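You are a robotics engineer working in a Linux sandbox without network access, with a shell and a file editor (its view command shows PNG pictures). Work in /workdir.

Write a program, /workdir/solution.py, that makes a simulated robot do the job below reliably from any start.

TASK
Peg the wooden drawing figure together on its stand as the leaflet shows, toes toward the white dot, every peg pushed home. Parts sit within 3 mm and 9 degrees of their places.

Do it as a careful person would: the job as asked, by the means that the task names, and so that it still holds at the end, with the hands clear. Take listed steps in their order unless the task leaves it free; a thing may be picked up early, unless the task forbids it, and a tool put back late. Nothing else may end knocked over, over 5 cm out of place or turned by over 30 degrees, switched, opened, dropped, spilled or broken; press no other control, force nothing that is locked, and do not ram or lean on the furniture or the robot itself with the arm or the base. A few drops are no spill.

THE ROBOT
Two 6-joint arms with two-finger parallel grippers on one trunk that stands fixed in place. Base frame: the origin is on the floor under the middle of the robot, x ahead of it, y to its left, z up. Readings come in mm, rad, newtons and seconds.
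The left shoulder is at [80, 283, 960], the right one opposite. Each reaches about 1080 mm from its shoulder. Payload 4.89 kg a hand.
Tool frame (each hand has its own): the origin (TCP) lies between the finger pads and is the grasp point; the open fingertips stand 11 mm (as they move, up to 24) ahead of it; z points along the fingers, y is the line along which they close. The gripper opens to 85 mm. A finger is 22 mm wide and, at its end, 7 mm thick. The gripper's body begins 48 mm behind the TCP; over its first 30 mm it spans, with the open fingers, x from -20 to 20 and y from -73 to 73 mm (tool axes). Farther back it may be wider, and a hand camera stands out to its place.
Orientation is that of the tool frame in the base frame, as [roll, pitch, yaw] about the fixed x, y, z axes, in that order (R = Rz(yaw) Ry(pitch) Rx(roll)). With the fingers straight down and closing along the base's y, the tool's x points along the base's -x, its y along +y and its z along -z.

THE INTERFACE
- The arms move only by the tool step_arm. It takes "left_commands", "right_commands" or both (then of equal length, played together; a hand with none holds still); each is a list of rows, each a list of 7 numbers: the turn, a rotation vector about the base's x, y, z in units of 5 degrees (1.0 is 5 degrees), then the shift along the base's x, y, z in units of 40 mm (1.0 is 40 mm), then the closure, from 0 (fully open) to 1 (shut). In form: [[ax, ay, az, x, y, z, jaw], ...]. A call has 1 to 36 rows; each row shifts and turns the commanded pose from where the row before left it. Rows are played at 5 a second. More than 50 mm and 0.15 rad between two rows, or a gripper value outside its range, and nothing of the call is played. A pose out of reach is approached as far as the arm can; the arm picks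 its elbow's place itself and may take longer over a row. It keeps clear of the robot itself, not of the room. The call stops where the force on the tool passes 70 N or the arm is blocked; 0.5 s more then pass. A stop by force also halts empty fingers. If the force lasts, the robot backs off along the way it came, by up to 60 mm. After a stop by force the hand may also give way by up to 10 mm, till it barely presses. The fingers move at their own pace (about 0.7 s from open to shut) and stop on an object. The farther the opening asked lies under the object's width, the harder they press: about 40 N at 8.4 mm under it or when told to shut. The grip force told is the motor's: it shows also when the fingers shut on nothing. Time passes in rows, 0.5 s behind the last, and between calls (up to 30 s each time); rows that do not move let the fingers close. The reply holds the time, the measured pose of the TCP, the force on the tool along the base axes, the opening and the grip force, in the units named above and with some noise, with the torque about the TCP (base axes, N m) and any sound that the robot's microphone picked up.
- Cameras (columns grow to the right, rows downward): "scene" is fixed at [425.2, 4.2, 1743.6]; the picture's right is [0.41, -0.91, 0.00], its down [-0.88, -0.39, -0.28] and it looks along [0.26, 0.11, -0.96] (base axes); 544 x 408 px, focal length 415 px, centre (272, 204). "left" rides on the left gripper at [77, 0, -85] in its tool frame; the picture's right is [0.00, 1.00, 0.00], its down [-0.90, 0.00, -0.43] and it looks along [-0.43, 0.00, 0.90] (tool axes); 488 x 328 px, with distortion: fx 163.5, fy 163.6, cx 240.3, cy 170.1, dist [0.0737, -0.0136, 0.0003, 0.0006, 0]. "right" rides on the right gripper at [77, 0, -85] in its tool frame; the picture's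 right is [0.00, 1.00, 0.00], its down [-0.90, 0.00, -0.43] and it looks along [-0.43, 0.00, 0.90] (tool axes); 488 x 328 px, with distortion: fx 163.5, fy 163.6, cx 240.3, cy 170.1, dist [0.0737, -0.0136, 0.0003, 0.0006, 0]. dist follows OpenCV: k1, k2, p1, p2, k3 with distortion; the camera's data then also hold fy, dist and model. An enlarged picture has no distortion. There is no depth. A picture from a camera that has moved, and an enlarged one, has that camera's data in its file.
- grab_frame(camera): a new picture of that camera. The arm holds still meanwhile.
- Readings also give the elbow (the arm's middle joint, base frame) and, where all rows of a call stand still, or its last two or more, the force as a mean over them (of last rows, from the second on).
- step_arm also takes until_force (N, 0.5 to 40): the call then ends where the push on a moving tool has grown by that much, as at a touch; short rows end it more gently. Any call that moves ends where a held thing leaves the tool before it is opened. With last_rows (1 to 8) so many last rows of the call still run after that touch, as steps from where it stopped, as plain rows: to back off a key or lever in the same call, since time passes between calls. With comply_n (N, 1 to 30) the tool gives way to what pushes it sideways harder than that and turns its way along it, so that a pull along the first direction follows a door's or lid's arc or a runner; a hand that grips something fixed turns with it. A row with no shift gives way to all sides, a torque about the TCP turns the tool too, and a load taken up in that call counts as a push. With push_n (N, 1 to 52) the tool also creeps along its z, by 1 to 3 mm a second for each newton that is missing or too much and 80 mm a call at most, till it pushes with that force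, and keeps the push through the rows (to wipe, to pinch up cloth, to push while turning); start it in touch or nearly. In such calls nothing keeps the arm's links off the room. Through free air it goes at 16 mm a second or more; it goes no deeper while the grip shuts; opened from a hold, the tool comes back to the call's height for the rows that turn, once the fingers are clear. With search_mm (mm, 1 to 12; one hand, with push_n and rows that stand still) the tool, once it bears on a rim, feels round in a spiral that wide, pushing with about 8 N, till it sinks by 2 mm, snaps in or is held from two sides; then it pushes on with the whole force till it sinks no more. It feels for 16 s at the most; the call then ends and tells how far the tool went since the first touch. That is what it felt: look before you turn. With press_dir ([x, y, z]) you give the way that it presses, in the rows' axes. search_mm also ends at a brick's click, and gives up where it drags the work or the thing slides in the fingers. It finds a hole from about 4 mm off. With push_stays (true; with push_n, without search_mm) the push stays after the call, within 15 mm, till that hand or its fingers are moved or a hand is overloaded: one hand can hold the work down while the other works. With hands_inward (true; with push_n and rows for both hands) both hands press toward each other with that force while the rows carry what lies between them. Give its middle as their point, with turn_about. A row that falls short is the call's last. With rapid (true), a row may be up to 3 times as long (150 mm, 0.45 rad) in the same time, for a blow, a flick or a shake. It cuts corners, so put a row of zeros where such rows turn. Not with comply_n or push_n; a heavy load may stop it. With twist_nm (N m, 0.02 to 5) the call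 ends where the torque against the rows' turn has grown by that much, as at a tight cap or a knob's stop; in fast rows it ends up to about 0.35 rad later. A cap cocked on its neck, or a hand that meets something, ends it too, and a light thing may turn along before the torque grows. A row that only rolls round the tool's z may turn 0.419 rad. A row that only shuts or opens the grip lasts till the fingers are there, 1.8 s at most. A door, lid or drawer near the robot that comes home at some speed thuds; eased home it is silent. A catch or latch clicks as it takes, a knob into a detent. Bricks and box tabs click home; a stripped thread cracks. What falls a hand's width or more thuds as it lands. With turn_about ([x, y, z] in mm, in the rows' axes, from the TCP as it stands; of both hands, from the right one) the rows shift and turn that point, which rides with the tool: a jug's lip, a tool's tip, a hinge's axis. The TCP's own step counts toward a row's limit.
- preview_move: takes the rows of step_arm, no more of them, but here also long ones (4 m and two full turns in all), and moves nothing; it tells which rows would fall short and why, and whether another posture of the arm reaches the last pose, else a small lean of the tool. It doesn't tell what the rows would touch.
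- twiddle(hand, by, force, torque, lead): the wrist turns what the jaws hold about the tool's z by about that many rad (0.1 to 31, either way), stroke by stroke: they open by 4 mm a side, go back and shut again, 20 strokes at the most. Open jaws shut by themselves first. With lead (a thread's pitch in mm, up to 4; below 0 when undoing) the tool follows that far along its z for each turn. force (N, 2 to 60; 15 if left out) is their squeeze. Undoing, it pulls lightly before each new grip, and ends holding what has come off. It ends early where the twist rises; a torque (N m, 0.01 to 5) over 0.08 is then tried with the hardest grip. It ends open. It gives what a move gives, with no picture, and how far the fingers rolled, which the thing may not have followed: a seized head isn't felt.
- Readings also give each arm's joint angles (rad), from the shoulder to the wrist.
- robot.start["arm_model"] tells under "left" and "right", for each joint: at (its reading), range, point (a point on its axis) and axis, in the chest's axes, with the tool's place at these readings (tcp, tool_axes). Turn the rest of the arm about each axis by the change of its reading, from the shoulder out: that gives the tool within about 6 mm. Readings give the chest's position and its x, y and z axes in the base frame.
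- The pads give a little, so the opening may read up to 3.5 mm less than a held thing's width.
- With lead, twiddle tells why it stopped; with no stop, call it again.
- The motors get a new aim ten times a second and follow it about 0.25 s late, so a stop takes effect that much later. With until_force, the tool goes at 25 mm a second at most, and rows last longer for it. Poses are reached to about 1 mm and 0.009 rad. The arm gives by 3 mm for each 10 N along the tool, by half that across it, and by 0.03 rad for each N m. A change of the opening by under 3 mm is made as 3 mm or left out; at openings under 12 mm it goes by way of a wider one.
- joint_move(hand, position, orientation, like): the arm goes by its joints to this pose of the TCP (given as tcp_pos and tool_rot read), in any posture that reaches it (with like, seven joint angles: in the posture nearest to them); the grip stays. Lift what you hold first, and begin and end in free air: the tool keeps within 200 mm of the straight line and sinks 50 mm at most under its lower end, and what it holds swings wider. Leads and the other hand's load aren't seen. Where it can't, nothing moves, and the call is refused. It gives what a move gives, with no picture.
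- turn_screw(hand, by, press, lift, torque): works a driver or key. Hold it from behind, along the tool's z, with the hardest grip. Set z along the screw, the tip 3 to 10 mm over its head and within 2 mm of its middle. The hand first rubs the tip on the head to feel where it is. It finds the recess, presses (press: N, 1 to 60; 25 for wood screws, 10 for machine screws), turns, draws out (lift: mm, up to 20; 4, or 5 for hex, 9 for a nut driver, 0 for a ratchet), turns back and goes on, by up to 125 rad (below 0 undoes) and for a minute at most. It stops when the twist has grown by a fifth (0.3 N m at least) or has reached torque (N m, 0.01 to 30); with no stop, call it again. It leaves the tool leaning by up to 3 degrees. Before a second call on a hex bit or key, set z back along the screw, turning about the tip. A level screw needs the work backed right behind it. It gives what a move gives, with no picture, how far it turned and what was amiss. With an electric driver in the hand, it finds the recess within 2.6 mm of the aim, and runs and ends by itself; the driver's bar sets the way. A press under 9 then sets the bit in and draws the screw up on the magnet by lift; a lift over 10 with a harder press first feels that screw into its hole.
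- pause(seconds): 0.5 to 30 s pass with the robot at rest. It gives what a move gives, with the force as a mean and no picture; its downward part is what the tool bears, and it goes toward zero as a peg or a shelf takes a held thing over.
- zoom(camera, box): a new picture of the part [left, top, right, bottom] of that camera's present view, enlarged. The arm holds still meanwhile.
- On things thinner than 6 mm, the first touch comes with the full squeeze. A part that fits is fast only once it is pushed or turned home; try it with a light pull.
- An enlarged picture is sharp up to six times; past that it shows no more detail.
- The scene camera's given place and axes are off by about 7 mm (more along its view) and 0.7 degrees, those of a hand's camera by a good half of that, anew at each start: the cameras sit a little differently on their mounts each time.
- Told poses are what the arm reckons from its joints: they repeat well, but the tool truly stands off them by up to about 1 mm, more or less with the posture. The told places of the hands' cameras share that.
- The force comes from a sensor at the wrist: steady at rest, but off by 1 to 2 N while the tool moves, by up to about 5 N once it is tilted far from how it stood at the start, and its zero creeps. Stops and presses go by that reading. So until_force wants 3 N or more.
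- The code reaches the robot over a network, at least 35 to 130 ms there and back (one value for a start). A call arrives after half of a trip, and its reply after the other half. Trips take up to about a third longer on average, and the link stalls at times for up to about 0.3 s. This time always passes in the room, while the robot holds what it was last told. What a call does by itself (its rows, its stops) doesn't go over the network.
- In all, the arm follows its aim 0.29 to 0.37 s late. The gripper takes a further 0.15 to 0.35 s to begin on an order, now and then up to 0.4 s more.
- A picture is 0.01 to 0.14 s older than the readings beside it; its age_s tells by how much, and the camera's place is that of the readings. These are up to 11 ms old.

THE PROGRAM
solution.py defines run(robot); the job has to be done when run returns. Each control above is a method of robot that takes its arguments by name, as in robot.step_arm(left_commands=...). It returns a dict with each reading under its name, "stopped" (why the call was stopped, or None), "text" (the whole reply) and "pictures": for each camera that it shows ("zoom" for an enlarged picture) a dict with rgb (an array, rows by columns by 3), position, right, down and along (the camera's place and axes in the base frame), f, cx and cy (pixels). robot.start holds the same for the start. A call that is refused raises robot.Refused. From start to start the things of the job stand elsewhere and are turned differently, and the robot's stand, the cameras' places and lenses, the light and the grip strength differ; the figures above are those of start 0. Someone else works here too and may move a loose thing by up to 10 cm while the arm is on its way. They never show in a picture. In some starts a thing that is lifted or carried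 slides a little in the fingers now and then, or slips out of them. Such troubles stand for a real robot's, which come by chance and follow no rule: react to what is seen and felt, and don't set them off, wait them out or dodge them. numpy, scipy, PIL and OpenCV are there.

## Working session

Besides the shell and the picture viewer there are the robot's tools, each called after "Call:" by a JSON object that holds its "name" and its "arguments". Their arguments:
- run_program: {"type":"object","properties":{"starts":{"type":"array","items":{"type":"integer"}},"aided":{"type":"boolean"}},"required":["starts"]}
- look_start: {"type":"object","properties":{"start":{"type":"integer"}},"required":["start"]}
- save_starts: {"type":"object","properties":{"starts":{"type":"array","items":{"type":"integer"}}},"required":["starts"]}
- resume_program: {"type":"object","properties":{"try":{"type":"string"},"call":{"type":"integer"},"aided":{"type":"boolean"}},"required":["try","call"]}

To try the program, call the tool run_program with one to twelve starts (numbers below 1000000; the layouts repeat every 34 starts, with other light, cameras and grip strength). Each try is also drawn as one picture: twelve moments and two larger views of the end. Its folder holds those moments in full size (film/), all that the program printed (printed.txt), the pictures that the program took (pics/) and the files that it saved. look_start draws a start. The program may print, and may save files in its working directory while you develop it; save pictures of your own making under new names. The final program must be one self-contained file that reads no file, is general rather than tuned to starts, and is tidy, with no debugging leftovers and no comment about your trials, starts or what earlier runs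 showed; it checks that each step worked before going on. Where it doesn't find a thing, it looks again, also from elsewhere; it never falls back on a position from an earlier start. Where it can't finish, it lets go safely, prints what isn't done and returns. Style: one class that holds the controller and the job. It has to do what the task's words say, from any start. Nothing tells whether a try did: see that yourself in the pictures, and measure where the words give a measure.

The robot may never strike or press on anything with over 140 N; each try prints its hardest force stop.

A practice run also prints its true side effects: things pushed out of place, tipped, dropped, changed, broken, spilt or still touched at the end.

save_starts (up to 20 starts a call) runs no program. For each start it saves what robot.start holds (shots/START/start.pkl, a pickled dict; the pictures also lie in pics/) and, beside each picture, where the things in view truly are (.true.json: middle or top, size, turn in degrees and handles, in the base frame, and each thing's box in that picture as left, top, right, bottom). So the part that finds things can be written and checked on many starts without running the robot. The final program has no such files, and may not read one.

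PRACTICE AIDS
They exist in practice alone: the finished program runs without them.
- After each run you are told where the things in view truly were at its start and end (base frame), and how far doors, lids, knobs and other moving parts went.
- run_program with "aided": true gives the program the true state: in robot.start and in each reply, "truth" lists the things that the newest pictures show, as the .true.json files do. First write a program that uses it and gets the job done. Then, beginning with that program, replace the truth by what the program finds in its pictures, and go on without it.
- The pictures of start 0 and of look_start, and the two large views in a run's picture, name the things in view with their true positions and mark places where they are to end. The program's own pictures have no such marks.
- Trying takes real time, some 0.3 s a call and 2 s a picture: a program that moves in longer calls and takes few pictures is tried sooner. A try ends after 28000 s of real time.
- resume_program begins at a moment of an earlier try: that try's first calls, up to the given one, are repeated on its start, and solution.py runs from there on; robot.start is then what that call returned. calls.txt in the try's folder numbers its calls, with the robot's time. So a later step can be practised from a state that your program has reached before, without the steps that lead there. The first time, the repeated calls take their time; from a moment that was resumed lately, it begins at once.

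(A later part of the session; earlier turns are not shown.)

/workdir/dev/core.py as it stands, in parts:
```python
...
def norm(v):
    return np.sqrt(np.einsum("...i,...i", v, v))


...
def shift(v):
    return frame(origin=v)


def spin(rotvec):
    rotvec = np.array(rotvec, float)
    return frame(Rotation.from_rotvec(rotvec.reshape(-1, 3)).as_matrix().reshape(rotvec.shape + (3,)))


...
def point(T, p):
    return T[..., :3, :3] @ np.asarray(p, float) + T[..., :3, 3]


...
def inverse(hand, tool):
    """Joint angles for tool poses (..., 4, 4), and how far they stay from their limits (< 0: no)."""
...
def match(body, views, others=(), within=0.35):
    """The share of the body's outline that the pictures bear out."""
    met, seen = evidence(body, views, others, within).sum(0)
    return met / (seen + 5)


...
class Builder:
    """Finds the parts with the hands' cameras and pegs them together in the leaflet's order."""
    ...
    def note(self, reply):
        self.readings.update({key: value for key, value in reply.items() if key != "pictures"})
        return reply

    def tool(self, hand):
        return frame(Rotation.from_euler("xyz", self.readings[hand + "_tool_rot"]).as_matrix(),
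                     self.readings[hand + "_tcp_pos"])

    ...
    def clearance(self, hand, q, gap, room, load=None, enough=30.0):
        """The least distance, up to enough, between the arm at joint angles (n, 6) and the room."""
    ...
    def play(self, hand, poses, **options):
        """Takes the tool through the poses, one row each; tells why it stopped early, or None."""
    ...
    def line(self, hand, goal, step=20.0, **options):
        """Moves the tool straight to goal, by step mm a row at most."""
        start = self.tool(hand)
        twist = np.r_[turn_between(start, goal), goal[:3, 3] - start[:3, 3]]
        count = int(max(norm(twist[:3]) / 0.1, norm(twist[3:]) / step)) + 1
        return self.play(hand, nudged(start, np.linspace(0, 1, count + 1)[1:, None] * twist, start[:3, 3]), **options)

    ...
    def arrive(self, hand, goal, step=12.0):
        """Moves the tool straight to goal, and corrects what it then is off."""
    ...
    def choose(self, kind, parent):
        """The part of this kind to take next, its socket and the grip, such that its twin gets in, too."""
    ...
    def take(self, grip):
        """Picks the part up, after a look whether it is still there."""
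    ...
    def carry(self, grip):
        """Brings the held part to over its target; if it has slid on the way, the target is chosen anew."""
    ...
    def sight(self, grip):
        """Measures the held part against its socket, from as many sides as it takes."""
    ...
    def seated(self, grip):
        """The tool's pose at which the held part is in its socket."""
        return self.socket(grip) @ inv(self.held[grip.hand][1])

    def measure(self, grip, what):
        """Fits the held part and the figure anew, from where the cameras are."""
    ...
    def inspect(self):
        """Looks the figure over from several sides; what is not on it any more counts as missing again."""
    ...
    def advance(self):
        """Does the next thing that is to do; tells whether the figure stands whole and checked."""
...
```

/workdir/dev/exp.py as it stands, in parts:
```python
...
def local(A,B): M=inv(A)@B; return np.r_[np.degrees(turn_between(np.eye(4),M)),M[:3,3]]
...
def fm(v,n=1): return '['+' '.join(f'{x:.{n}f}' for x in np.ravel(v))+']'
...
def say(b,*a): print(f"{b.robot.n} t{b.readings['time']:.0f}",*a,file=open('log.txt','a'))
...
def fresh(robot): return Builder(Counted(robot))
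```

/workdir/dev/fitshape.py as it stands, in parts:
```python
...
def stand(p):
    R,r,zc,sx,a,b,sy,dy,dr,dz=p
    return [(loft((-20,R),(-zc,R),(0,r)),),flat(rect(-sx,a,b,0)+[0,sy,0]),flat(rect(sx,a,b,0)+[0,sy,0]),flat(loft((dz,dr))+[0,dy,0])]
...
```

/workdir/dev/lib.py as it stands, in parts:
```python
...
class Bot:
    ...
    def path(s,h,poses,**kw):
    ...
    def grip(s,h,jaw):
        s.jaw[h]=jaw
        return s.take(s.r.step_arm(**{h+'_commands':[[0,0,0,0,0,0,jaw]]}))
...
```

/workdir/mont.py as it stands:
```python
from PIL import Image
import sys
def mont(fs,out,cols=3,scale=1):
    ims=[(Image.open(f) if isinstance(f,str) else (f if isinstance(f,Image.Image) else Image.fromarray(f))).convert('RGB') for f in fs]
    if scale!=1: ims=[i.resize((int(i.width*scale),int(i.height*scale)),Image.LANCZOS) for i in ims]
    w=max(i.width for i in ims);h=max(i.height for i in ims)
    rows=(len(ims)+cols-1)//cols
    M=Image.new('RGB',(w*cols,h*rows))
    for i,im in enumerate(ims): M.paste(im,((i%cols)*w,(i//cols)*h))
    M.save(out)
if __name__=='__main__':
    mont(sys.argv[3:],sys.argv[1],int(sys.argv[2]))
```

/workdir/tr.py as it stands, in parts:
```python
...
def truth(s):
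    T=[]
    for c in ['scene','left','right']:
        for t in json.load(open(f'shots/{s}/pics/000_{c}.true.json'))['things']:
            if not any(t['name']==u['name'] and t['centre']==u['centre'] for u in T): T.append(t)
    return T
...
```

```bash
cd /workdir; for s in 1 6 7 17 3 9; do echo == $s; grep -B1 -A2 " hook" runs/020_start$s/log.txt | grep "depth\|hook" | cut -c1-110; done
```

```text
== 1
209 t259   hook [np.float64(2.3), np.float64(1.5), np.float64(-15.2), np.float64(-0.4), np.float64(2.3), n
220 t269   depth [-0.2 0.7 -0.2 0.0 -0.4 6.3] hook [-0.4 -0.2 0.3]
228 t273   depth [-0.3 0.3 -0.2 0.2 -0.4 0.7] stopped in row 5  [-0.1 -0.3 0.5]
274 t332   hook [np.float64(2.3), np.float64(1.5), np.float64(2.0), np.float64(1.2), np.float64(2.3), np.f
285 t342   depth [-0.6 -0.5 0.5 0.1 -0.4 6.2] hook [0.0 0.4 -0.2]
293 t347   depth [-0.2 -0.6 0.2 0.1 -0.4 0.7] stopped in row 5  [0.0 0.6 0.5]
== 6
198 t248   hook [np.float64(-44.7), np.float64(-4.3), np.float64(1.9), np.float64(1.2), np.float64(2.3), n
209 t258   depth [0.6 -0.6 -0.9 -0.9 -1.1 7.4] hook [0.1 -0.1 2.0]
217 t262   depth [0.8 -0.4 -1.1 -0.7 -0.9 4.4] stopped in row 4  [0.2 -0.8 -0.1]
225 t265   depth [0.5 -0.3 -1.0 -0.6 -0.8 4.4] stopped in row 3  [0.2 0.6 0.3]
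243 t276   hook [np.float64(-23.9), np.float64(0.2), np.float64(2.0), np.float64(1.2), np.float64(2.3), np
253 t285   depth [0.8 -0.4 -1.0 -0.8 -1.0 6.9] hook [0.7 -0.2 1.6]
261 t288   depth [0.6 -0.7 -1.3 -0.7 -0.7 4.0] stopped in row 4  [0.8 -1.1 -0.6]
269 t292   depth [0.8 -0.3 -0.8 -0.4 -0.7 3.7] stopped in row 4  [0.5 -0.1 -0.1]
289 t305   hook [np.float64(-14.2), np.float64(1.5), np.float64(2.0), np.float64(1.2), np.float64(2.3), np
300 t315   depth [0.3 -0.4 -1.3 -1.1 -0.5 6.9] hook [0.1 -0.4 1.7]
308 t319   depth [0.7 -0.2 -1.3 -0.8 -0.4 1.1] stopped in row 6  [0.3 -0.2 0.5]
316 t322   depth [0.0 -0.2 -1.3 -0.6 -0.3 0.9] stopped in row 2  [0.8 -0.7 -0.3]
385 t440   hook [np.float64(2.3), np.float64(1.5), np.float64(2.0), np.float64(1.2), np.float64(2.3), np.f
394 t450   depth [0.0 -0.8 -0.1 0.3 -0.3 9.6] hook [-4.8 0.2 7.4]
400 t454   depth [-0.4 -0.3 -0.3 0.2 -0.3 0.6] stopped in row 7  [0.8 0.3 -0.2]
443 t541   hook [np.float64(-7.8), np.float64(1.5), np.float64(2.0), np.float64(1.2), np.float64(2.3), np.
454 t551   depth [-0.4 -0.6 -0.0 0.1 -0.3 6.5] hook [1.0 0.2 2.0]
462 t555   depth [-0.1 -0.1 -0.1 0.4 -0.2 0.1] stopped in row 6  [0.9 0.8 -0.1]
== 7
327 t308   hook [np.float64(2.3), np.float64(1.5), np.float64(2.0), np.float64(1.2), np.float64(-4.4), np.
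338 t318   depth [-0.8 0.0 -0.3 -0.2 -0.3 5.6] hook [-0.1 0.2 0.4]
346 t322   depth [-0.2 -0.2 -0.3 0.2 -0.1 0.7] stopped in row 5  [0.1 0.1 0.8]
480 t562   hook [np.float64(2.3), np.float64(1.5), np.float64(2.0), np.float64(1.2), np.float64(2.3), np.f
489 t570   depth [-0.4 -0.3 0.1 0.5 -0.4 5.0] hook [0.2 -0.2 0.7]
497 t573   depth [-0.0 -0.3 -0.2 -0.1 -0.2 0.6] None [0.0 -0.4 3.8]
== 17
277 t295   hook [np.float64(-44.7), np.float64(1.5), np.float64(-45.0), np.float64(-28.7), np.float64(-42.
288 t304   depth [1.0 -0.9 -0.1 -0.3 -0.5 9.8] hook [-3.5 0.2 6.2]
296 t307   depth [1.4 -1.3 -0.1 0.0 -0.4 9.5] stopped in row 3  [-1.9 -0.7 1.2]
310 t316   hook [np.float64(-44.7), np.float64(0.5), np.float64(-45.0), np.float64(-45.0), np.float64(-39.
320 t325   depth [0.5 -0.8 -0.4 0.2 -0.1 6.4] hook [0.4 0.1 -0.3]
328 t328   depth [0.2 -0.4 -0.1 0.5 -0.4 0.8] stopped in row 6  [0.1 -0.3 -0.1]
372 t395   hook [np.float64(-44.7), np.float64(-4.4), np.float64(-45.0), np.float64(-45.0), np.float64(2.3
382 t403   depth [-0.2 0.6 0.0 -0.2 -0.1 5.6] hook [0.3 0.3 0.0]
390 t407   depth [-0.4 0.3 0.0 -0.2 -0.2 0.4] None [-0.5 0.4 2.6]
== 3
215 t262   hook [np.float64(2.3), np.float64(1.5), np.float64(-45.0), np.float64(-6.8), np.float64(2.3), n
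226 t272   depth [3.2 0.2 1.0 0.2 -0.5 10.0] hook [2.8 1.0 5.3]
234 t274   depth [3.9 -0.4 1.0 0.2 -0.9 8.2] stopped in row 1  [-0.9 2.2 -0.2]
246 t283   hook [np.float64(2.3), np.float64(1.5), np.float64(-45.0), np.float64(-45.0), np.float64(2.3), 
257 t294   depth [-0.1 -0.5 0.1 0.1 -0.3 7.3] hook [-0.3 0.6 -0.3]
265 t298   depth [-0.5 -0.1 0.2 0.1 -0.4 0.8] stopped in row 6  [-0.2 -0.4 0.1]
398 t504   hook [np.float64(0.0), np.float64(1.5), np.float64(-45.0), np.float64(-45.0), np.float64(2.3), 
408 t513   depth [0.4 0.4 -0.0 0.6 -0.7 10.0] hook [0.1 0.2 5.6]
416 t517   depth [-0.4 -0.9 0.6 0.2 -0.2 0.6] stopped in row 8  [0.0 0.4 0.8]
== 9
217 t257   hook [np.float64(2.3), np.float64(1.5), np.float64(-18.4), np.float64(-4.3), np.float64(2.3), n
227 t267   depth [0.2 0.1 -0.2 0.4 -0.5 9.7] hook [-2.3 0.3 5.4]
235 t270   depth [0.4 0.3 -0.4 0.5 -0.7 9.9] stopped in row 3  [-1.6 -1.3 0.9]
249 t279   hook [np.float64(2.3), np.float64(1.5), np.float64(-17.3), np.float64(-3.1), np.float64(2.3), n
260 t289   depth [0.1 0.5 0.1 0.6 -0.6 10.0] hook [-2.2 -0.4 5.8]
268 t292   depth [0.1 0.2 -0.1 1.0 -0.9 10.3] stopped in row 3  [-0.2 0.2 -0.1]
280 t300   hook [np.float64(2.3), np.float64(1.5), np.float64(-14.9), np.float64(-0.6), np.float64(2.3), n
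291 t310   depth [-0.6 0.0 -0.5 0.1 -0.3 6.4] hook [0.1 -0.1 -0.4]
299 t313   depth [-0.7 -0.3 0.2 0.1 -0.5 0.8] None [-1.0 -0.1 3.5]
346 t403   hook [np.float64(2.3), np.float64(1.5), np.float64(-2.5), np.float64(1.2), np.float64(2.3), np.
356 t413   depth [0.3 -0.1 -0.2 0.5 -0.4 5.5] hook [0.1 0.2 0.1]
363 t417   depth [-0.4 0.1 0.2 0.7 -0.4 -0.2] stopped in row 5  [0.0 -0.3 0.0]
```

```bash
cd /workdir; grep -A60 "GRIP beret" runs/020_start1/log.txt | cut -c1-170 | grep -v "^.\{0,16\}     \(foot\|shin\|thigh\)"; ls runs/020_start1/dbg | grep inspect
```

```text
866 t1016 GRIP beret at[829 279 754] t1>0 l0/w35/d5/x-0=1.3
875 t1040   look 0.95 [0.5 -0.6 -0.0 -0.2 -0.0 0.4]
888 t1064   held 0.88 [-0.2 0.3 -0.0 0.1 -0.5 -0.1] gap 34.9
896 t1072   sight [-0.1 0.4 -0.2 -0.0 -0.1 16.6] [85 92 52 56] [45 51 80 95]
906 t1080   depth [-0.1 -0.2 -0.2 0.2 0.2 0.6] stopped in row 10 [0.3 0.8 1.0]
913 t1087   seat [0.0 -0.2 -0.3 0.1 0.1 0.5] 0.96
913 t1087 GRIP upper arm at[674 166 768] t0>30 l0/w15/d7/x-0=1.4
921 t1108   look 0.95 [0.1 -0.1 -0.0 0.2 -0.2 0.1]
933 t1135   held 0.87 [-0.3 -0.2 0.0 0.1 0.2 -0.4] gap 14.4
946 t1151   sight [-0.3 -0.0 0.2 -0.7 -1.1 18.2] [78 83 39 43] [139 165 178 195]
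957 t1159   depth [0.5 -0.4 -0.3 0.3 -0.1 0.1] None [-2.3 0.0 1.4]
957 t1159   square -0.57
966 t1166   seat [-0.8 1.2 -0.2 0.3 -0.1 0.1] 0.93
966 t1166 GRIP upper arm at[918 -251 768] t0>30 r15/w15/d7/x-0=1.3
975 t1190   look 0.89 [0.1 0.1 -0.0 -0.5 0.0 0.2]
988 t1214   held 0.78 [-0.4 0.2 0.0 0.4 -0.0 -0.2] gap 14.8
999 t1223   sight [0.2 -1.4 -0.2 -0.4 0.2 16.9] [77 98 48 51] [197 214 136 178]
1010 t1231   depth [1.1 -0.5 0.5 -0.2 -0.0 0.2] None [2.2 0.2 -0.2]
1010 t1231   square 0.25
1019 t1238   seat [-1.7 0.3 0.8 -0.3 0.2 0.2] 0.85
1019 t1238 GRIP forearm at[820 -207 764] t0>31 r15/w12/d10/x-1=1.5
1025 t1253   look 0.93 [-0.1 0.2 -0.0 -0.2 0.2 -0.1]
1038 t1274   held 0.77 [0.2 -0.3 0.0 -0.6 0.1 0.1] gap 11.6
1048 t1283   sight [-0.5 0.0 -0.3 -0.0 -0.2 16.9] [58 69 42 46] [111 114 101 106]
1059 t1290   depth [1.2 -0.6 0.6 -0.4 -0.2 0.3] None [1.6 0.0 -1.9]
1059 t1290   square 0.83
1067 t1294   depth [2.1 -0.6 0.8 -0.3 -0.3 0.5] square [1.3 0.5 -2.1]
1067 t1294   square 0.41
1076 t1300   seat [-1.6 -0.2 0.3 -0.2 0.3 0.5] 0.9
1076 t1300 GRIP forearm at[614 348 763] t0>31 l0/w12/d10/x-0=1.4
1081 t1312   look 0.92 [-0.1 -0.2 0.0 0.0 -0.1 -0.1]
1094 t1334   held 0.77 [-0.2 -0.4 -0.0 0.8 0.1 0.0] gap 11.6
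1103 t1342   sight [0.3 -0.0 0.4 0.2 -0.5 18.0] [53 67 37 39] [92 101 122 126]
1114 t1351   depth [-0.2 1.6 -0.1 1.0 -0.2 0.2] None [-2.5 0.2 1.2]
1114 t1351   square -0.07
1123 t1358   seat [-0.1 -2.0 -0.2 -0.2 -0.0 0.4] 0.92
1123 t1358 GRIP hand at[784 -264 762] t1>34 r0/w8/d8/x0=1.4
1131 t1374   look 0.89 [-0.2 -0.0 0.1 -0.2 -0.2 -0.1]
1146 t1401   held 0.75 [-0.5 -0.3 -0.1 0.0 -0.2 -0.3] gap 8.0
1159 t1414   sight [-0.3 0.0 0.1 0.0 0.6 17.1] [38 46 42 46] [76 86 96 105]
1168 t1420   depth [0.5 -0.9 -0.8 -0.0 0.2 -0.2] None [0.7 0.2 0.7]
1168 t1420   square -0.5
1176 t1427   seat [-0.7 0.7 -2.6 0.7 -0.3 0.1] 0.87
1176 t1427 GRIP hand at[690 285 762] t0>32 l60/w8/d12/x-3=2.1
1182 t1442   look 0.81 [-0.1 0.2 0.3 0.3 0.2 -0.1]
1197 t1468   held 0.63 [0.6 -0.1 0.3 0.3 0.2 -0.1] gap 8.0
1204 t1475   sight [0.7 0.8 -0.4 1.9 0.0 17.8] [25 27 44 47] [16 17 104 109]
1213 t1481   depth [0.0 1.0 -0.6 0.0 0.3 0.1] None [-1.8 -0.2 1.3]
1213 t1481   square -0.35
1221 t1488   seat [-0.2 -1.4 0.1 -0.4 -0.0 0.0] 0.84
1262 t1534  inspect gone ['hand'] stand:0.96 foot:0.82 foot:0.82 shin:0.90 shin:0.90 thigh:0.89 thigh:0.95 pelvis:0.88 waist:0.80 chest:0.89 neck:0.79 head:0.78 beret:0.9
1262 t1534      pelvis [-0.1 0.0 -0.3 0.1 0.0 -0.2] [0.1 0.2 147.5]
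1262 t1534      waist [0.2 -0.2 0.0 -0.1 0.0 -0.0] [0.1 0.2 171.6]
1262 t1534      chest [-0.1 0.1 -179.3 -0.1 0.2 -0.0] [0.0 0.3 206.4]
1262 t1534      neck [0.1 -0.0 -0.0 -0.0 -0.0 -0.1] [0.1 0.3 230.9]
1262_inspect.jpg
1262_inspect.pkl
```

```bash
cd /workdir; grep "inspect gone" runs/020_start{1,6,7}/log.txt | sed 's/.*beret/beret/' | cut -c1-200; python - <<'E'
import sys; sys.path.insert(0,'/workdir')
import cv2,glob,numpy as np
ims=[cv2.imread(sorted(glob.glob(f'runs/020_start{s}/dbg/*inspect.jpg'))[-1]) for s in (1,6,7)]
cv2.imwrite('v.png',cv2.resize(np.concatenate(ims,0),None,fx=.85,fy=.85))
E
```

```text
beret:0.93 upper arm:0.85 upper arm:0.79 forearm:0.67 forearm:0.80 hand:0.02 hand:0.68
runs/020_start6/log.txt:512 t627  inspect gone [] stand:0.88 foot:0.86 foot:0.82
beret:0.86 upper arm:0.74 upper arm:0.80 forearm:0.53 forearm:0.68 hand:0.80 hand:0.31
beret:0.83 upper arm:0.74 upper arm:0.87 forearm:0.62 forearm:0.71 hand:0.67 hand:0.05
```

View /workdir/v.png

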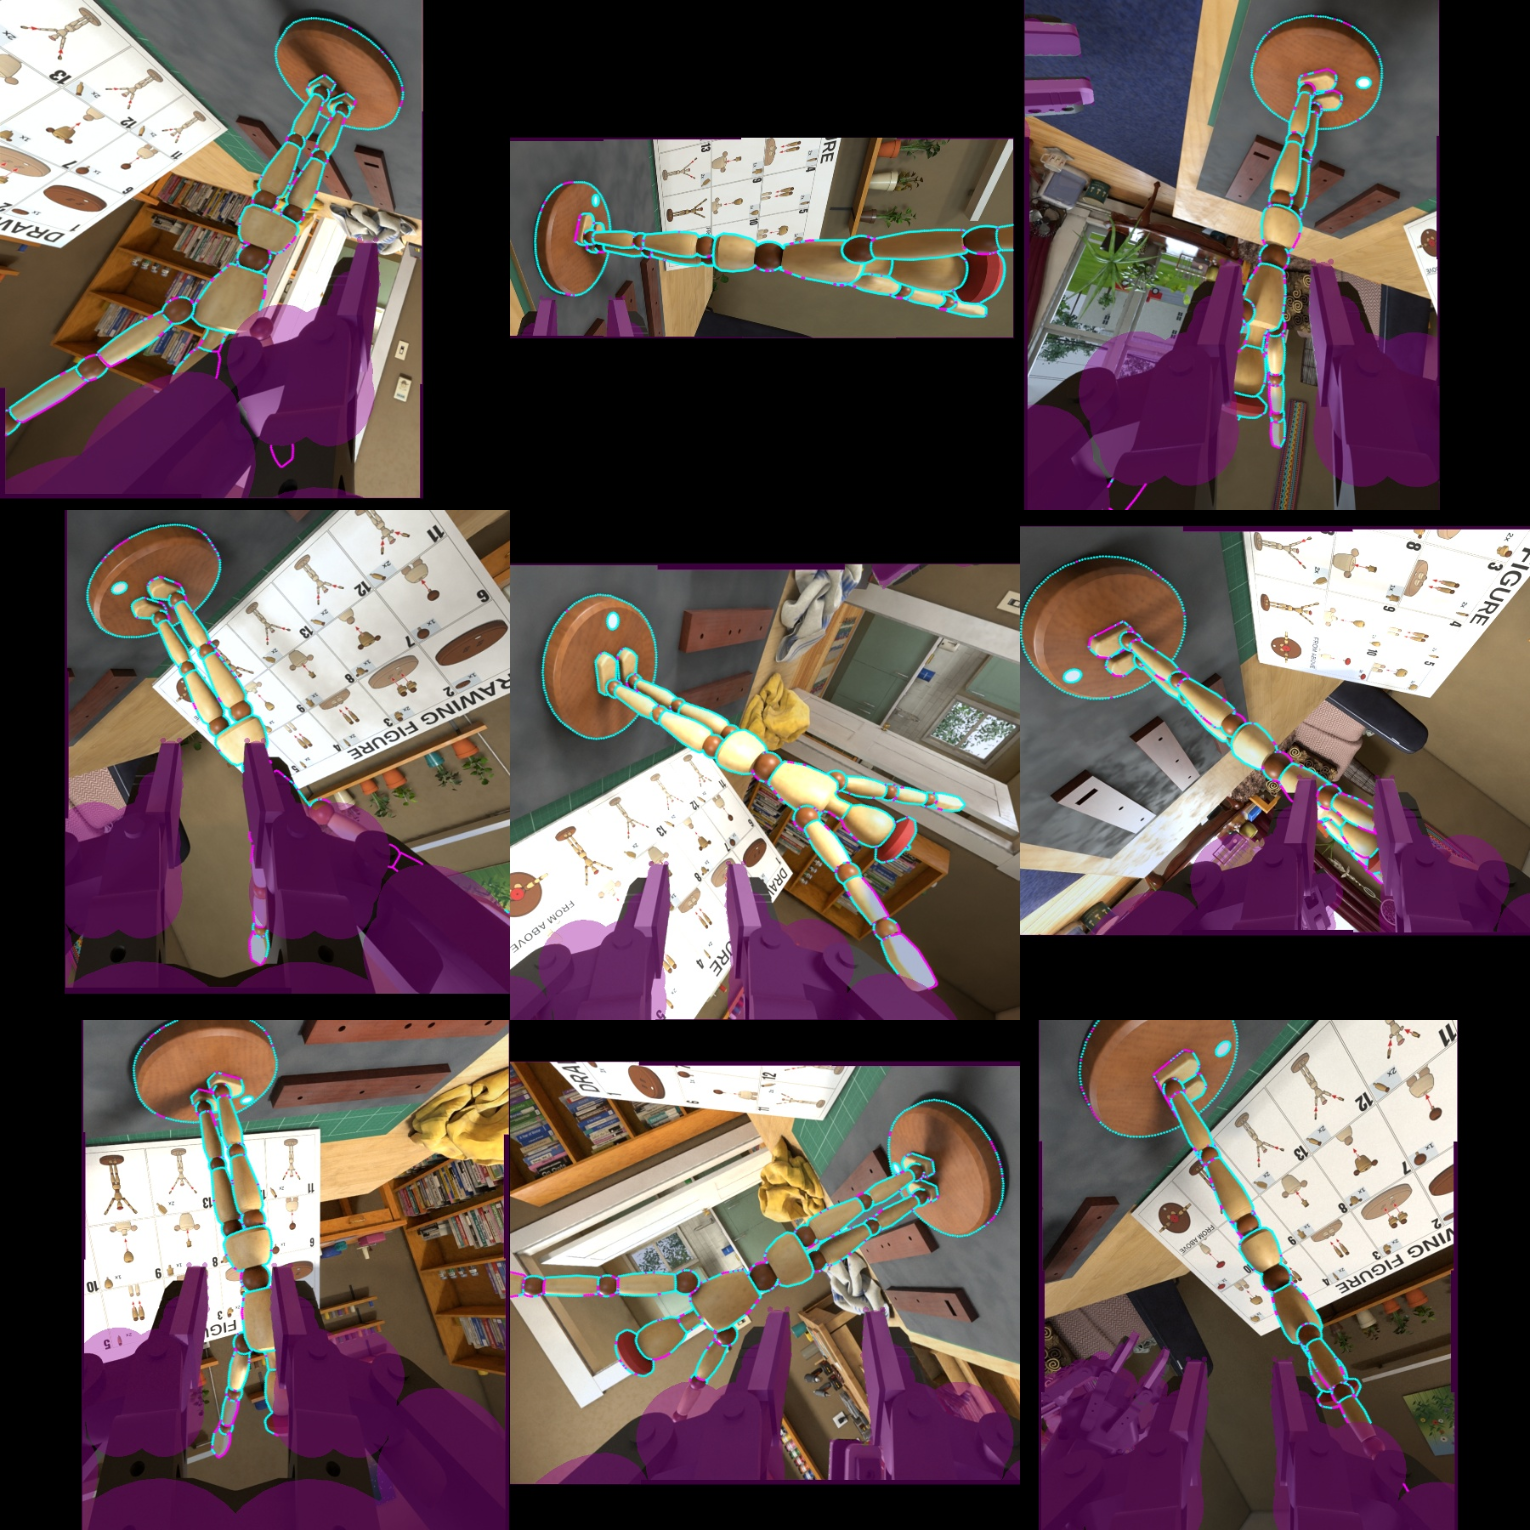

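```bash
cd /workdir; grep -v NEW runs/020_start1/truth.log | grep waist | head -8; grep -B2 " miss" runs/020_start1/log.txt | cut -c1-120; echo; grep -v NEW runs/020_start7/truth.log | awk '$1>350 && $1<425' | head; grep -B2 " miss" runs/020_start7/log.txt | cut -c1-120; echo; grep -v NEW runs/020_start3/truth.log | awk '$1>265 && $1<345'| head;  grep -B2 " miss" runs/020_start3/log.txt | cut -c1-120; echo; grep -v NEW runs/020_start17/truth.log | awk '$1<200 || $1>890' | head -20; grep -A12 "GRIP upper arm" runs/020_start17/log.txt | cut -c1-150 | head -30
```

```text
574 waist ball [913.0, -300.0, 752.0] -> [852.0, -340.0, 738.0] tilt 63 yaw 43.0
650 waist ball [852.0, -340.0, 738.0] -> [852.0, -340.0, 758.0] tilt 63 yaw 43.0
651 waist ball [852.0, -340.0, 758.0] -> [743.0, -78.0, 841.0] tilt 36 yaw 161.0
652 waist ball [743.0, -78.0, 841.0] -> [690.0, 50.0, 971.0] tilt 0 yaw -170.0
656 waist ball [690.0, 50.0, 971.0] -> [690.0, 50.0, 942.0] tilt 1 yaw -170.0
667 waist ball [690.0, 50.0, 942.0] -> [689.0, 51.0, 938.0] tilt 1 yaw -170.0
668 waist ball [689.0, 51.0, 938.0] -> [690.0, 51.0, 925.0] tilt 1 yaw -170.0
1060 waist ball [690.0, 51.0, 925.0] -> [688.0, 53.0, 925.0] tilt 2 yaw -170.0
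564 t667 GRIP waist at[914 -300 757] t1>0 r0/w23/d5/x-0=1.5
570 t680   look 0.95 [0.9 -0.1 0.0 0.0 0.0 0.2]
577 t690   miss None 0.0 22.89

369 wooden foot [589.0, 110.0, 738.0] -> [595.0, 115.0, 739.0] tilt 92 yaw 62.0
355 t328 DETOUR foot at[588 107 737] t90>0 l60/w33/d3/x5=8.4
361 t370   look 0.86 [-0.0 -0.0 0.8 -0.1 -0.2 0.1]
370 t381   miss None 0.0 33.0

285 wooden foot [660.0, 135.0, 753.0] -> [632.0, 91.0, 738.0] tilt 90 yaw 167.0
274 t304 GRIP foot at[663 135 754] t0>0 l45/w33/d4/x-2=4.0
280 t316   look 0.94 [-0.2 -0.7 0.1 -0.1 -0.1 0.0]
286 t325   miss None 0.0 33.0

180 wooden foot [969.0, 16.0, 753.0] -> [949.0, 63.0, 753.0] tilt 0 yaw -109.0
918 wooden upper arm [763.0, 252.0, 764.0] -> [763.0, 251.0, 784.0] tilt 1 yaw 128.0
920 wooden upper arm [934.0, 169.0, 1030.0] -> [935.0, 129.0, 1015.0] tilt 30 yaw 107.0
927 wooden upper arm [763.0, 251.0, 784.0] -> [756.0, 51.0, 840.0] tilt 4 yaw 103.0
928 wooden upper arm [756.0, 51.0, 840.0] -> [699.0, 91.0, 809.0] tilt 2 yaw 101.0
932 wooden upper arm [699.0, 91.0, 809.0] -> [705.0, 90.0, 809.0] tilt 4 yaw 101.0
936 wooden upper arm [705.0, 90.0, 809.0] -> [705.0, 89.0, 770.0] tilt 3 yaw 101.0
939 wooden upper arm [705.0, 89.0, 770.0] -> [705.0, 90.0, 765.0] tilt 3 yaw 101.0
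940 wooden upper arm [705.0, 90.0, 765.0] -> [496.0, 122.0, 487.0] tilt 152 yaw -173.0
941 wooden upper arm [496.0, 122.0, 487.0] -> [292.0, 565.0, 7.0] tilt 92 yaw 121.0
901 t1000 GRIP upper arm at[764 251 767] t0>29 l45/w15/d19/x6=2.7
910 t1021   look 0.91 [0.1 0.0 0.1 0.1 -0.4 -0.2]
923 t1043   held 0.63 [-0.2 -4.8 0.0 -5.8 -0.0 1.1] gap 13.7
923 t1043   SETBACK the upper arm has slid too far in the fingers
931 t1059   held 0.66 [-0.0 -1.0 -0.3 6.6 0.1 -1.3] gap 13.7
935 t1062   held 0.75 [0.5 0.5 -0.0 -0.6 0.2 0.2] gap 13.7
944 t1073   look 0.04 [0.5 0.3 0.2 -0.1 0.6 2.0]
1337 t1355 GRIP upper arm at[684 -204 767] t0>30 l0/w15/d7/x-0=1.3
1341 t1374   look 0.95 [-0.0 -0.2 -0.0 -0.3 0.5 -0.2]
1356 t1401   held 0.86 [0.3 -0.2 0.0 -0.2 -0.1 0.3] gap 14.4
1367 t1423   sight [-0.0 -0.8 0.5 -0.9 0.1 16.9] [71 79 31 35] [138 165 187 216]
1378 t1430   depth [0.3 -0.2 0.4 0.3 -0.1 -0.0] None [-0.1 0.0 -0.3]
1378 t1430   square -0.14
1387 t1436   seat [-0.9 0.8 0.4 0.2 0.1 -0.0] 0.87
```

```bash
cd /workdir; grep "^57[0-7] " runs/020_start1/calls.log | cut -c1-100; echo; grep "^28[0-6] " runs/020_start3/calls.log | cut -c1-100; echo;  grep "^36[1-9] " runs/020_start7/calls.log | cut -c1-100; echo; grep "^17[6-9] \|^18[0-3] " runs/020_start17/calls.log | cut -c1-100; echo; grep -v NEW runs/020_start6/truth.log | grep "forearm" | head -3; grep "^129[5-9] \|^130[0-3] " runs/020_start6/calls.log | cut -c1-100; echo; grep "^91[0-9] \|^92[0-3] " runs/020_start17/calls.log | cut -c1-100;  python - <<'E'
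import cv2,glob,numpy as np
f=['runs/020_start1/dbg/0570_look.jpg','runs/020_start3/dbg/0280_look.jpg','runs/020_start7/dbg/0361_look.jpg','runs/020_start17/dbg/0910_look.jpg','runs/020_start17/dbg/0923_held.jpg','runs/020_start17/dbg/0931_held.jpg','runs/020_start17/dbg/0935_held.jpg','runs/020_start17/dbg/0944_look.jpg']
ims=[cv2.imread(x) for x in f]
cv2.imwrite('v.png',np.concatenate([np.concatenate(ims[:4],1),np.concatenate(ims[4:],1)],0))
E
```

```text
571 step_arm {'right_commands': 1} 681.0 None
572 step_arm {'right_commands': 1} 682.2 None
573 step_arm {'right_commands': 1} 683.2 None
574 step_arm {'right_commands': 9, 'until_force': 5} 686.0 None
575 step_arm {'right_commands': 1} 687.0 None
576 step_arm {'right_commands': 1} 688.6 None
577 pause {'seconds': 0.5} 689.7 None

281 step_arm {'left_commands': 1} 317.4 None
282 step_arm {'left_commands': 9, 'until_force': 5} 320.2 None
283 step_arm {'left_commands': 1} 321.1 None
284 step_arm {'left_commands': 1} 322.1 None
285 step_arm {'left_commands': 1} 323.9 None
286 pause {'seconds': 0.5} 325.0 None

362 step_arm {'left_commands': 1} 371.4 None
363 step_arm {'left_commands': 1} 372.3 None
364 step_arm {'left_commands': 1} 373.2 None
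365 step_arm {'left_commands': 9, 'until_force': 5} 375.9 None
366 step_arm {'left_commands': 1} 376.8 None
367 step_arm {'left_commands': 1} 377.7 None
368 step_arm {'left_commands': 1} 378.6 None
369 step_arm {'left_commands': 1} 380.3 None

178 step_arm {'right_commands': 24} 187.8 None
179 step_arm {'left_commands': 1} 189.2 None
180 step_arm {'left_commands': 21} 195.1 None
181 step_arm {'left_commands': 1} 196.9 None
182 pause {'seconds': 0.5} 197.9 None

693 wooden forearm [894.0, 459.0, 760.0] -> [907.0, 489.0, 744.0] tilt 88 yaw 154.0
694 wooden forearm [907.0, 489.0, 744.0] -> [893.0, 492.0, 738.0] tilt 98 yaw -32.0
1424 wooden forearm [893.0, 492.0, 738.0] -> [892.0, 493.0, 758.0] tilt 98 yaw -30.0
1295 step_arm {'right_commands': 11} 1684.0 None
1296 step_arm {'right_commands': 24} 1689.5 None
1297 step_arm {'right_commands': 12} 1692.7 None
1298 step_arm {'left_commands': 4} 1694.7 None
1299 step_arm {'left_commands': 35} 1702.5 None
1300 step_arm {'left_commands': 6} 1704.4 None
1301 step_arm {'left_commands': 1} 1705.4 None
1302 pause {'seconds': 0.5} 1706.5 None

911 step_arm {'left_commands': 1} 1021.8 None
912 step_arm {'left_commands': 1} 1022.6 None
913 step_arm {'left_commands': 1} 1023.5 None
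914 step_arm {'left_commands': 9, 'until_force': 5} 1026.2 None
915 step_arm {'left_commands': 1} 1027.1 None
916 step_arm {'left_commands': 1} 1028.3 None
917 pause {'seconds': 0.5} 1029.4 None
918 step_arm {'left_commands': 5} 1031.1 None
919 step_arm {'left_commands': 36} 1040.0 None
920 step_arm {'left_commands': 6} 1041.9 None
921 pause {'seconds': 0.5} 1042.9 None
```

View /workdir/v.png

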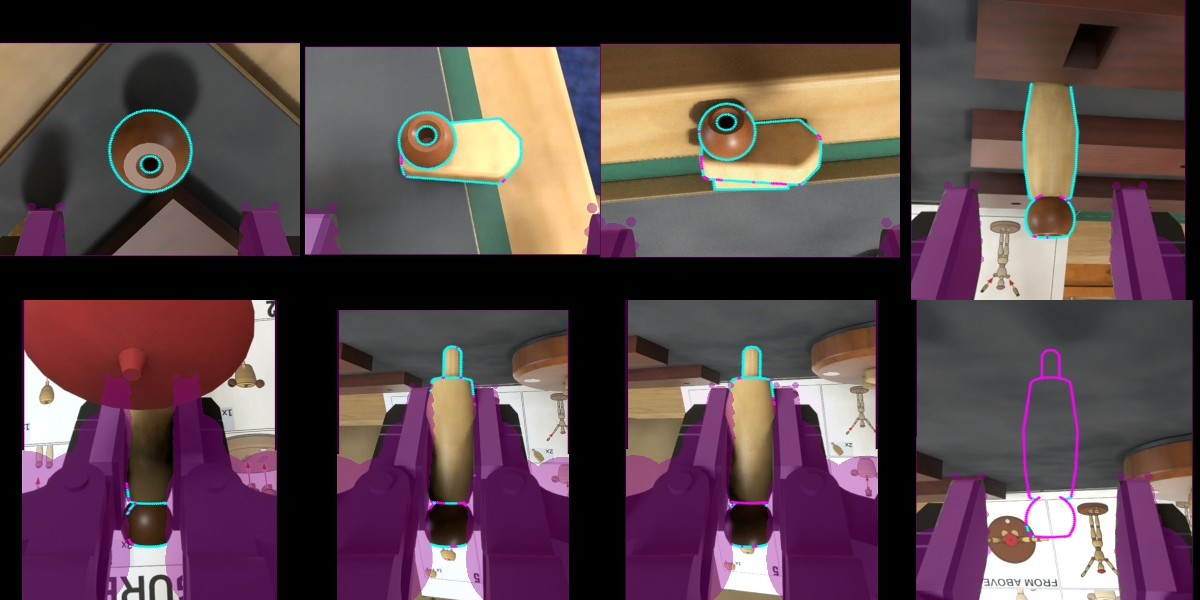

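```bash
cd /workdir; cat > dev/moves.py <<'E'
"""unintended movements in an aided run"""
import sys,re,numpy as np
for run in sys.argv[1:]:
    d=f'/workdir/runs/{run}'; print('==',run)
    spans=[]
    for l in open(d+'/log.txt'):
        m=re.match(r'(\d+) t\d+ (GRIP|DETOUR) ([a-z ]+) at',l)
        if m: spans.append((int(m[1]),m[3]))
    calls={int(l.split()[0]):l.strip() for l in open(d+'/calls.log')}
    for l in open(d+'/truth.log'):
        m=re.match(r'(\d+) (.*) (\[.*\]) -> (\[.*\]) tilt (\S+)',l)
        if not m: continue
        n=int(m[1]); a,b=np.array(eval(m[3])),np.array(eval(m[4])); kinds=[k for s,k in spans if s<n][-1:]
        if kinds and kinds[0] in m[2]: continue
        if np.linalg.norm(a-b)>4.5: print(n,m[2],a.astype(int),b.astype(int),'tilt',m[5],'| busy with',kinds,calls.get(n,'zoom')[len(m[1]):][:50])
E
python dev/moves.py 020_start{1,6,7,17,3,9} | cut -c1-170;  grep "^93[6-9] \|^94[0-3] " runs/020_start17/calls.log | cut -c1-140
```

```text
== 020_start1
== 020_start6
693 wooden forearm [894 459 760] [907 489 744] tilt 88 | busy with ['thigh']  step_arm {'left_commands': 9, 'until_force': 5} 8
694 wooden forearm [907 489 744] [893 492 738] tilt 98 | busy with ['thigh']  step_arm {'left_commands': 1} 845.0 None
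1445 waist ball [854 113 925] [855 107 925] tilt 1 | busy with ['forearm']  step_arm {'left_commands': 9, 'until_force': 4} 1
== 020_start7
== 020_start17
== 020_start3
== 020_start9
936 step_arm {'left_commands': 5} 1064.1 None
937 step_arm {'left_commands': 1} 1065.0 None
938 step_arm {'left_commands': 1} 1065.8 None
939 step_arm {'left_commands': 5, 'until_force': 3} 1068.0 stopped in row 5 (left hand): the force on the tool changed by as much as was ask
940 step_arm {'left_commands': 1} 1069.4 None
941 step_arm {'left_commands': 9} 1071.9 None
942 pause {'seconds': 0.5} 1072.9 None
```

```bash
cd /workdir
cat > dev/exp_hook.py <<'E'
from exp import *
VARIANTS={
 'old':(1.4,[(1,1,-1.6,4),(1,1,-1.6,0),(1,1,1,0),(0,1,1.4,0),(0,0,1.8,-.3),(0,0,1.8,-3)],False),
 'big':(1.9,[(1,1,-1.8,4),(1,1,-1.8,0),(1,1,1.2,0),(0,1,2.7,0),(0,0,4,-.3),(0,0,4.5,-3)],False),
 'both':(1.9,[(1,1,-1.8,4),(1,1,-1.8,0),(1,1,1.2,0),(.5,.7,2.2,0),(0,0,3.4,-.5),(0,0,3.8,-3)],False),
 'staged':(1.7,[(1,1,-1.6,4),(1,1,-1.6,0),(1,1,1,0),(.5,1,1.4,0),(0,1,1.8,0),(0,.5,2.2,0),(0,0,2.6,-.3),(0,0,2.6,-3)],True),
}
def hook(b,grip,name):
    dip,stages,staged=VARIANTS[name]; stages=np.array(stages,float)
    hand,socket,room=grip.hand,b.socket(grip),b.room(grip.hand)
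    rows=np.concatenate([np.linspace(a,c,6)[1:] for a,c in zip(stages,stages[1:])]); options=[]
    for corner in TENON:
        toward=np.sign(corner); tilts=rows[:,:2]@[rad(11)*toward[0]*Y,-rad(7)*toward[1]*X]
        poses=socket@shift(corner+rows[:,2:]@[toward,Z])@spin(tilts)@shift((PEG-dip)*Z-corner)@inv(b.held[hand][1])
        q,slack=inverse(hand,poses); ease=min(b.clearance(hand,q,b.gap(hand),room).min(),150*slack.min(),2)
        back=(socket[:3,:3]@toward)@(b.home-b.stand.T[:3,3])
        options.append((ease+.02*back+b.random.uniform(0,.2),len(options),poses,toward,corner))
    ease,_,poses,toward,corner=max(options)
    b.arrive(hand,poses[0],3); pivot=point(b.held[hand][1],corner-(PEG-dip)*Z); errs=[]
    def err(T): errs.append(fm((point(b.tool(hand),pivot)-point(T,pivot))@socket[:3,:3]*[toward[0],toward[1],1]))
    err(poses[0])
    if staged:
        for k in range(0,len(poses),5):
            b.play(hand,poses[k+(k==0):k+5]); err(poses[k+4]); errs.append(f"F{b.readings[hand+'_force'][2]:.0f}")
            if k<len(poses)-5: b.arrive(hand,poses[k+4])
    else: b.play(hand,poses[1:]); err(poses[-1])
    s0=b.stand.T; adv=stages[-1,2]-.2
    for body in b.figure: body.T=shift(socket[:3,:3]@toward*adv)@body.T
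    return toward,errs,s0
def quiet(b,grip):
    log=Builder.log; Builder.log=lambda *a:None; b.measure(grip,''); Builder.log=log
def go(robot):
    b=fresh(robot); b.advance(); grip=b.choose('foot','stand'); b.log('grip',grip); b.take(grip); b.carry(grip); hand=grip.hand; b.home=b.stand.T[:3,3].copy()
    grip.offsets=[inv(p.T)@grip.target for p in grip.parents]
    b.arrive(hand,shift(17*Z)@b.seated(grip),8); b.sight(grip)
    for rep in range(6):
        for name in [*VARIANTS,'search']:
            b.arrive(hand,shift((PEG+2.5)*Z)@b.seated(grip),5)
            if name=='search':
                s0=b.stand.T; toward=b.random.normal(0,.4,3)*[1,1,0]; b.arrive(hand,shift(toward+(PEG+1)*Z)@b.seated(grip),5)
                r=b.note(b.robot.step_arm(**{hand+'_commands':[[0]*6+[1]]*3},push_n=8,search_mm=2,press_dir=[0,0,-1]))
                errs=[str(r['stopped'])[:150]]+[l[:200] for l in r['text'].split('\n') if 'felt' in l or 'sank' in l or 'search' in l]
            else: toward,errs,s0=hook(b,grip,name)
            quiet(b,grip); m=local(b.socket(grip),grip.part.T)
            say(b,name,'OK ' if m[5]<8.3 else 'BAD',fm(toward[:2]),fm(m),'stand',fm(local(s0,b.stand.T)[2:5]),'F',fm(b.readings[hand+'_force']),*errs)
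            if m[5]<8.3 and name!='search':
                st=b.line(hand,shift(-(m[5]+1.6)*Z)@b.tool(hand),1.6,until_force=4); quiet(b,grip); m=local(b.socket(grip),grip.part.T); say(b,'     push',fm(m),str(st)[:16])
            b.line(hand,shift((17-m[5])*Z)@b.tool(hand),3); b.arrive(hand,shift(17*Z)@b.seated(grip),5); quiet(b,grip)
E
cat > solution.py <<'E'
import sys; sys.path.insert(0,'/workdir/dev')
from exp_hook import *
def run(robot):
    go(robot)
E
```

```text
(no output)
```

Call:
{"name": "run_program", "arguments": {"starts": [3,9,6]}}

```text
start 3: the program ran to its end; ended at 1034 s after 1185 calls; force stops 0; side effects: figure foot is still touched; picture: runs/021_start3/film.png
truly, at the start (base frame, mm): figure stand middle [883.0, 24.0, 748.0], turned 18.0 degrees; wooden foot middle [738.0, 31.0, 753.0], turned 160.0 degrees; wooden shin middle [740.0, 313.0, 772.0], turned -90.0 degrees; wooden thigh middle [679.0, 293.0, 747.0], turned -65.0 degrees; wooden foot middle [660.0, 135.0, 753.0], turned -100.0 degrees; wooden shin middle [930.0, -313.0, 772.0], turned -90.0 degrees; wooden thigh middle [692.0, -253.0, 747.0], turned -21.0 degrees; wooden pelvis middle [755.0, 114.0, 757.0], turned -4.0 degrees; waist ball middle [705.0, -426.0, 744.0], turned -69.0 degrees; wooden chest middle [741.0, -94.0, 767.0], turned 99.0 degrees; wooden neck middle [954.0, 210.0, 750.0], turned -167.0 degrees; wooden head middle [686.0, -65.0, 758.0], turned -23.0 degrees; red beret middle [889.0, 226.0, 748.0], turned -62.0 degrees; wooden upper arm middle [974.0, 158.0, 745.0], turned -89.0 degrees; wooden forearm middle [814.0, 350.0, 760.0], turned -52.0 degrees; wooden hand middle [740.0, 235.0, 758.0], turned -90.0 degrees
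truly, at the end (base frame, mm): figure stand middle [867.0, 26.0, 748.0], turned 10.0 degrees; wooden foot middle [882.0, 19.0, 780.0], turned 9.0 degrees; wooden shin middle [740.0, 313.0, 772.0], turned -90.0 degrees; wooden thigh middle [679.0, 292.0, 747.0], turned -65.0 degrees; wooden foot middle [660.0, 135.0, 753.0], turned -100.0 degrees; wooden shin middle [930.0, -314.0, 772.0], turned -90.0 degrees; wooden thigh middle [692.0, -254.0, 747.0], turned -21.0 degrees; wooden pelvis middle [755.0, 114.0, 757.0], turned -4.0 degrees; waist ball middle [705.0, -426.0, 744.0], turned -69.0 degrees; wooden chest middle [741.0, -94.0, 767.0], turned 99.0 degrees; wooden neck middle [954.0, 209.0, 750.0], turned -167.0 degrees; wooden head middle [686.0, -65.0, 758.0], turned -23.0 degrees; red beret middle [889.0, 226.0, 748.0], turned -62.0 degrees; wooden upper arm middle [974.0, 157.0, 745.0], turned -89.0 degrees; wooden forearm middle [814.0, 350.0, 760.0], turned -52.0 degrees; wooden hand middle [740.0, 235.0, 758.0], turned -90.0 degrees

start 9: the program ran to its end; ended at 1047 s after 1204 calls; force stops 0; side effects: figure foot is still touched; picture: runs/021_start9/film.png
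truly, at the start (base frame, mm): figure stand middle [805.0, 150.0, 748.0], turned -90.0 degrees; wooden foot middle [667.0, 170.0, 753.0], turned 43.0 degrees; wooden shin middle [690.0, 463.0, 772.0], turned -90.0 degrees; wooden thigh middle [918.0, 514.0, 747.0], turned -13.0 degrees; wooden foot middle [627.0, 259.0, 753.0], turned 59.0 degrees; wooden shin middle [880.0, -163.0, 772.0], turned -90.0 degrees; wooden thigh middle [628.0, -158.0, 747.0], turned -125.0 degrees; wooden pelvis middle [727.0, 397.0, 752.0], turned 93.0 degrees; waist ball middle [643.0, -218.0, 752.0], turned 30.0 degrees; wooden chest middle [880.0, 32.0, 767.0], turned 150.0 degrees; wooden neck middle [709.0, 271.0, 750.0], turned -142.0 degrees; wooden head middle [640.0, 46.0, 758.0], turned 135.0 degrees; red beret middle [830.0, 256.0, 749.0], turned 71.0 degrees; wooden upper arm middle [875.0, 244.0, 764.0], turned 119.0 degrees; wooden forearm middle [949.0, 447.0, 752.0], turned 35.0 degrees; wooden hand middle [690.0, 385.0, 758.0], turned -90.0 degrees
truly, at the end (base frame, mm): figure stand middle [808.0, 149.0, 748.0], turned -89.0 degrees; wooden foot middle [667.0, 170.0, 753.0], turned 43.0 degrees; wooden shin middle [690.0, 463.0, 772.0], turned -90.0 degrees; wooden thigh middle [919.0, 513.0, 747.0], turned -13.0 degrees; wooden foot middle [800.0, 136.0, 780.0], turned -89.0 degrees; wooden shin middle [880.0, -163.0, 772.0], turned -90.0 degrees; wooden thigh middle [628.0, -158.0, 747.0], turned -125.0 degrees; wooden pelvis middle [727.0, 397.0, 752.0], turned 93.0 degrees; waist ball middle [643.0, -218.0, 752.0], turned 30.0 degrees; wooden chest middle [880.0, 32.0, 767.0], turned 150.0 degrees; wooden neck middle [709.0, 271.0, 750.0], turned -142.0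 degrees; wooden head middle [640.0, 46.0, 758.0], turned 135.0 degrees; red beret middle [830.0, 256.0, 749.0], turned 71.0 degrees; wooden upper arm middle [875.0, 244.0, 764.0], turned 119.0 degrees; wooden forearm middle [949.0, 447.0, 752.0], turned 35.0 degrees; wooden hand middle [690.0, 385.0, 758.0], turned -90.0 degrees

start 6: the program ran to its end; ended at 1072 s after 1208 calls; force stops 0; side effects: figure foot is still touched; picture: runs/021_start6/film.png
truly, at the start (base frame, mm): figure stand middle [851.0, 99.0, 748.0], turned -90.0 degrees; wooden foot middle [883.0, 276.0, 753.0], turned 125.0 degrees; wooden shin middle [735.0, 412.0, 772.0], turned -90.0 degrees; wooden thigh middle [890.0, 405.0, 747.0], turned 177.0 degrees; wooden foot middle [694.0, 98.0, 753.0], turned 93.0 degrees; wooden shin middle [927.0, -214.0, 772.0], turned -90.0 degrees; wooden thigh middle [696.0, -197.0, 747.0], turned 6.0 degrees; wooden pelvis middle [736.0, 213.0, 757.0], turned 166.0 degrees; waist ball middle [882.0, -135.0, 752.0], turned -44.0 degrees; wooden chest middle [965.0, -30.0, 767.0], turned 85.0 degrees; wooden neck middle [967.0, 87.0, 750.0], turned -12.0 degrees; wooden head middle [664.0, 165.0, 758.0], turned -109.0 degrees; red beret middle [897.0, 209.0, 749.0], turned -46.0 degrees; wooden upper arm middle [753.0, 139.0, 764.0], turned 145.0 degrees; wooden forearm middle [894.0, 459.0, 760.0], turned 169.0 degrees; wooden hand middle [735.0, 334.0, 758.0], turned -90.0 degrees
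truly, at the end (base frame, mm): figure stand middle [831.0, 118.0, 748.0], turned -78.0 degrees; wooden foot middle [826.0, 103.0, 780.0], turned -78.0 degrees; wooden shin middle [735.0, 412.0, 772.0], turned -90.0 degrees; wooden thigh middle [890.0, 405.0, 747.0], turned 177.0 degrees; wooden foot middle [694.0, 98.0, 753.0], turned 93.0 degrees; wooden shin middle [927.0, -213.0, 772.0], turned -90.0 degrees; wooden thigh middle [696.0, -197.0, 747.0], turned 6.0 degrees; wooden pelvis middle [736.0, 213.0, 757.0], turned 166.0 degrees; waist ball middle [882.0, -135.0, 752.0], turned -44.0 degrees; wooden chest middle [965.0, -30.0, 767.0], turned 85.0 degrees; wooden neck middle [967.0, 87.0, 750.0], turned -12.0 degrees; wooden head middle [664.0, 165.0, 758.0], turned -109.0 degrees; red beret middle [897.0, 209.0, 749.0], turned -46.0 degrees; wooden upper arm middle [753.0, 139.0, 764.0], turned 145.0 degrees; wooden forearm middle [894.0, 459.0, 760.0], turned 169.0 degrees; wooden hand middle [735.0, 334.0, 758.0], turned -90.0 degrees
```

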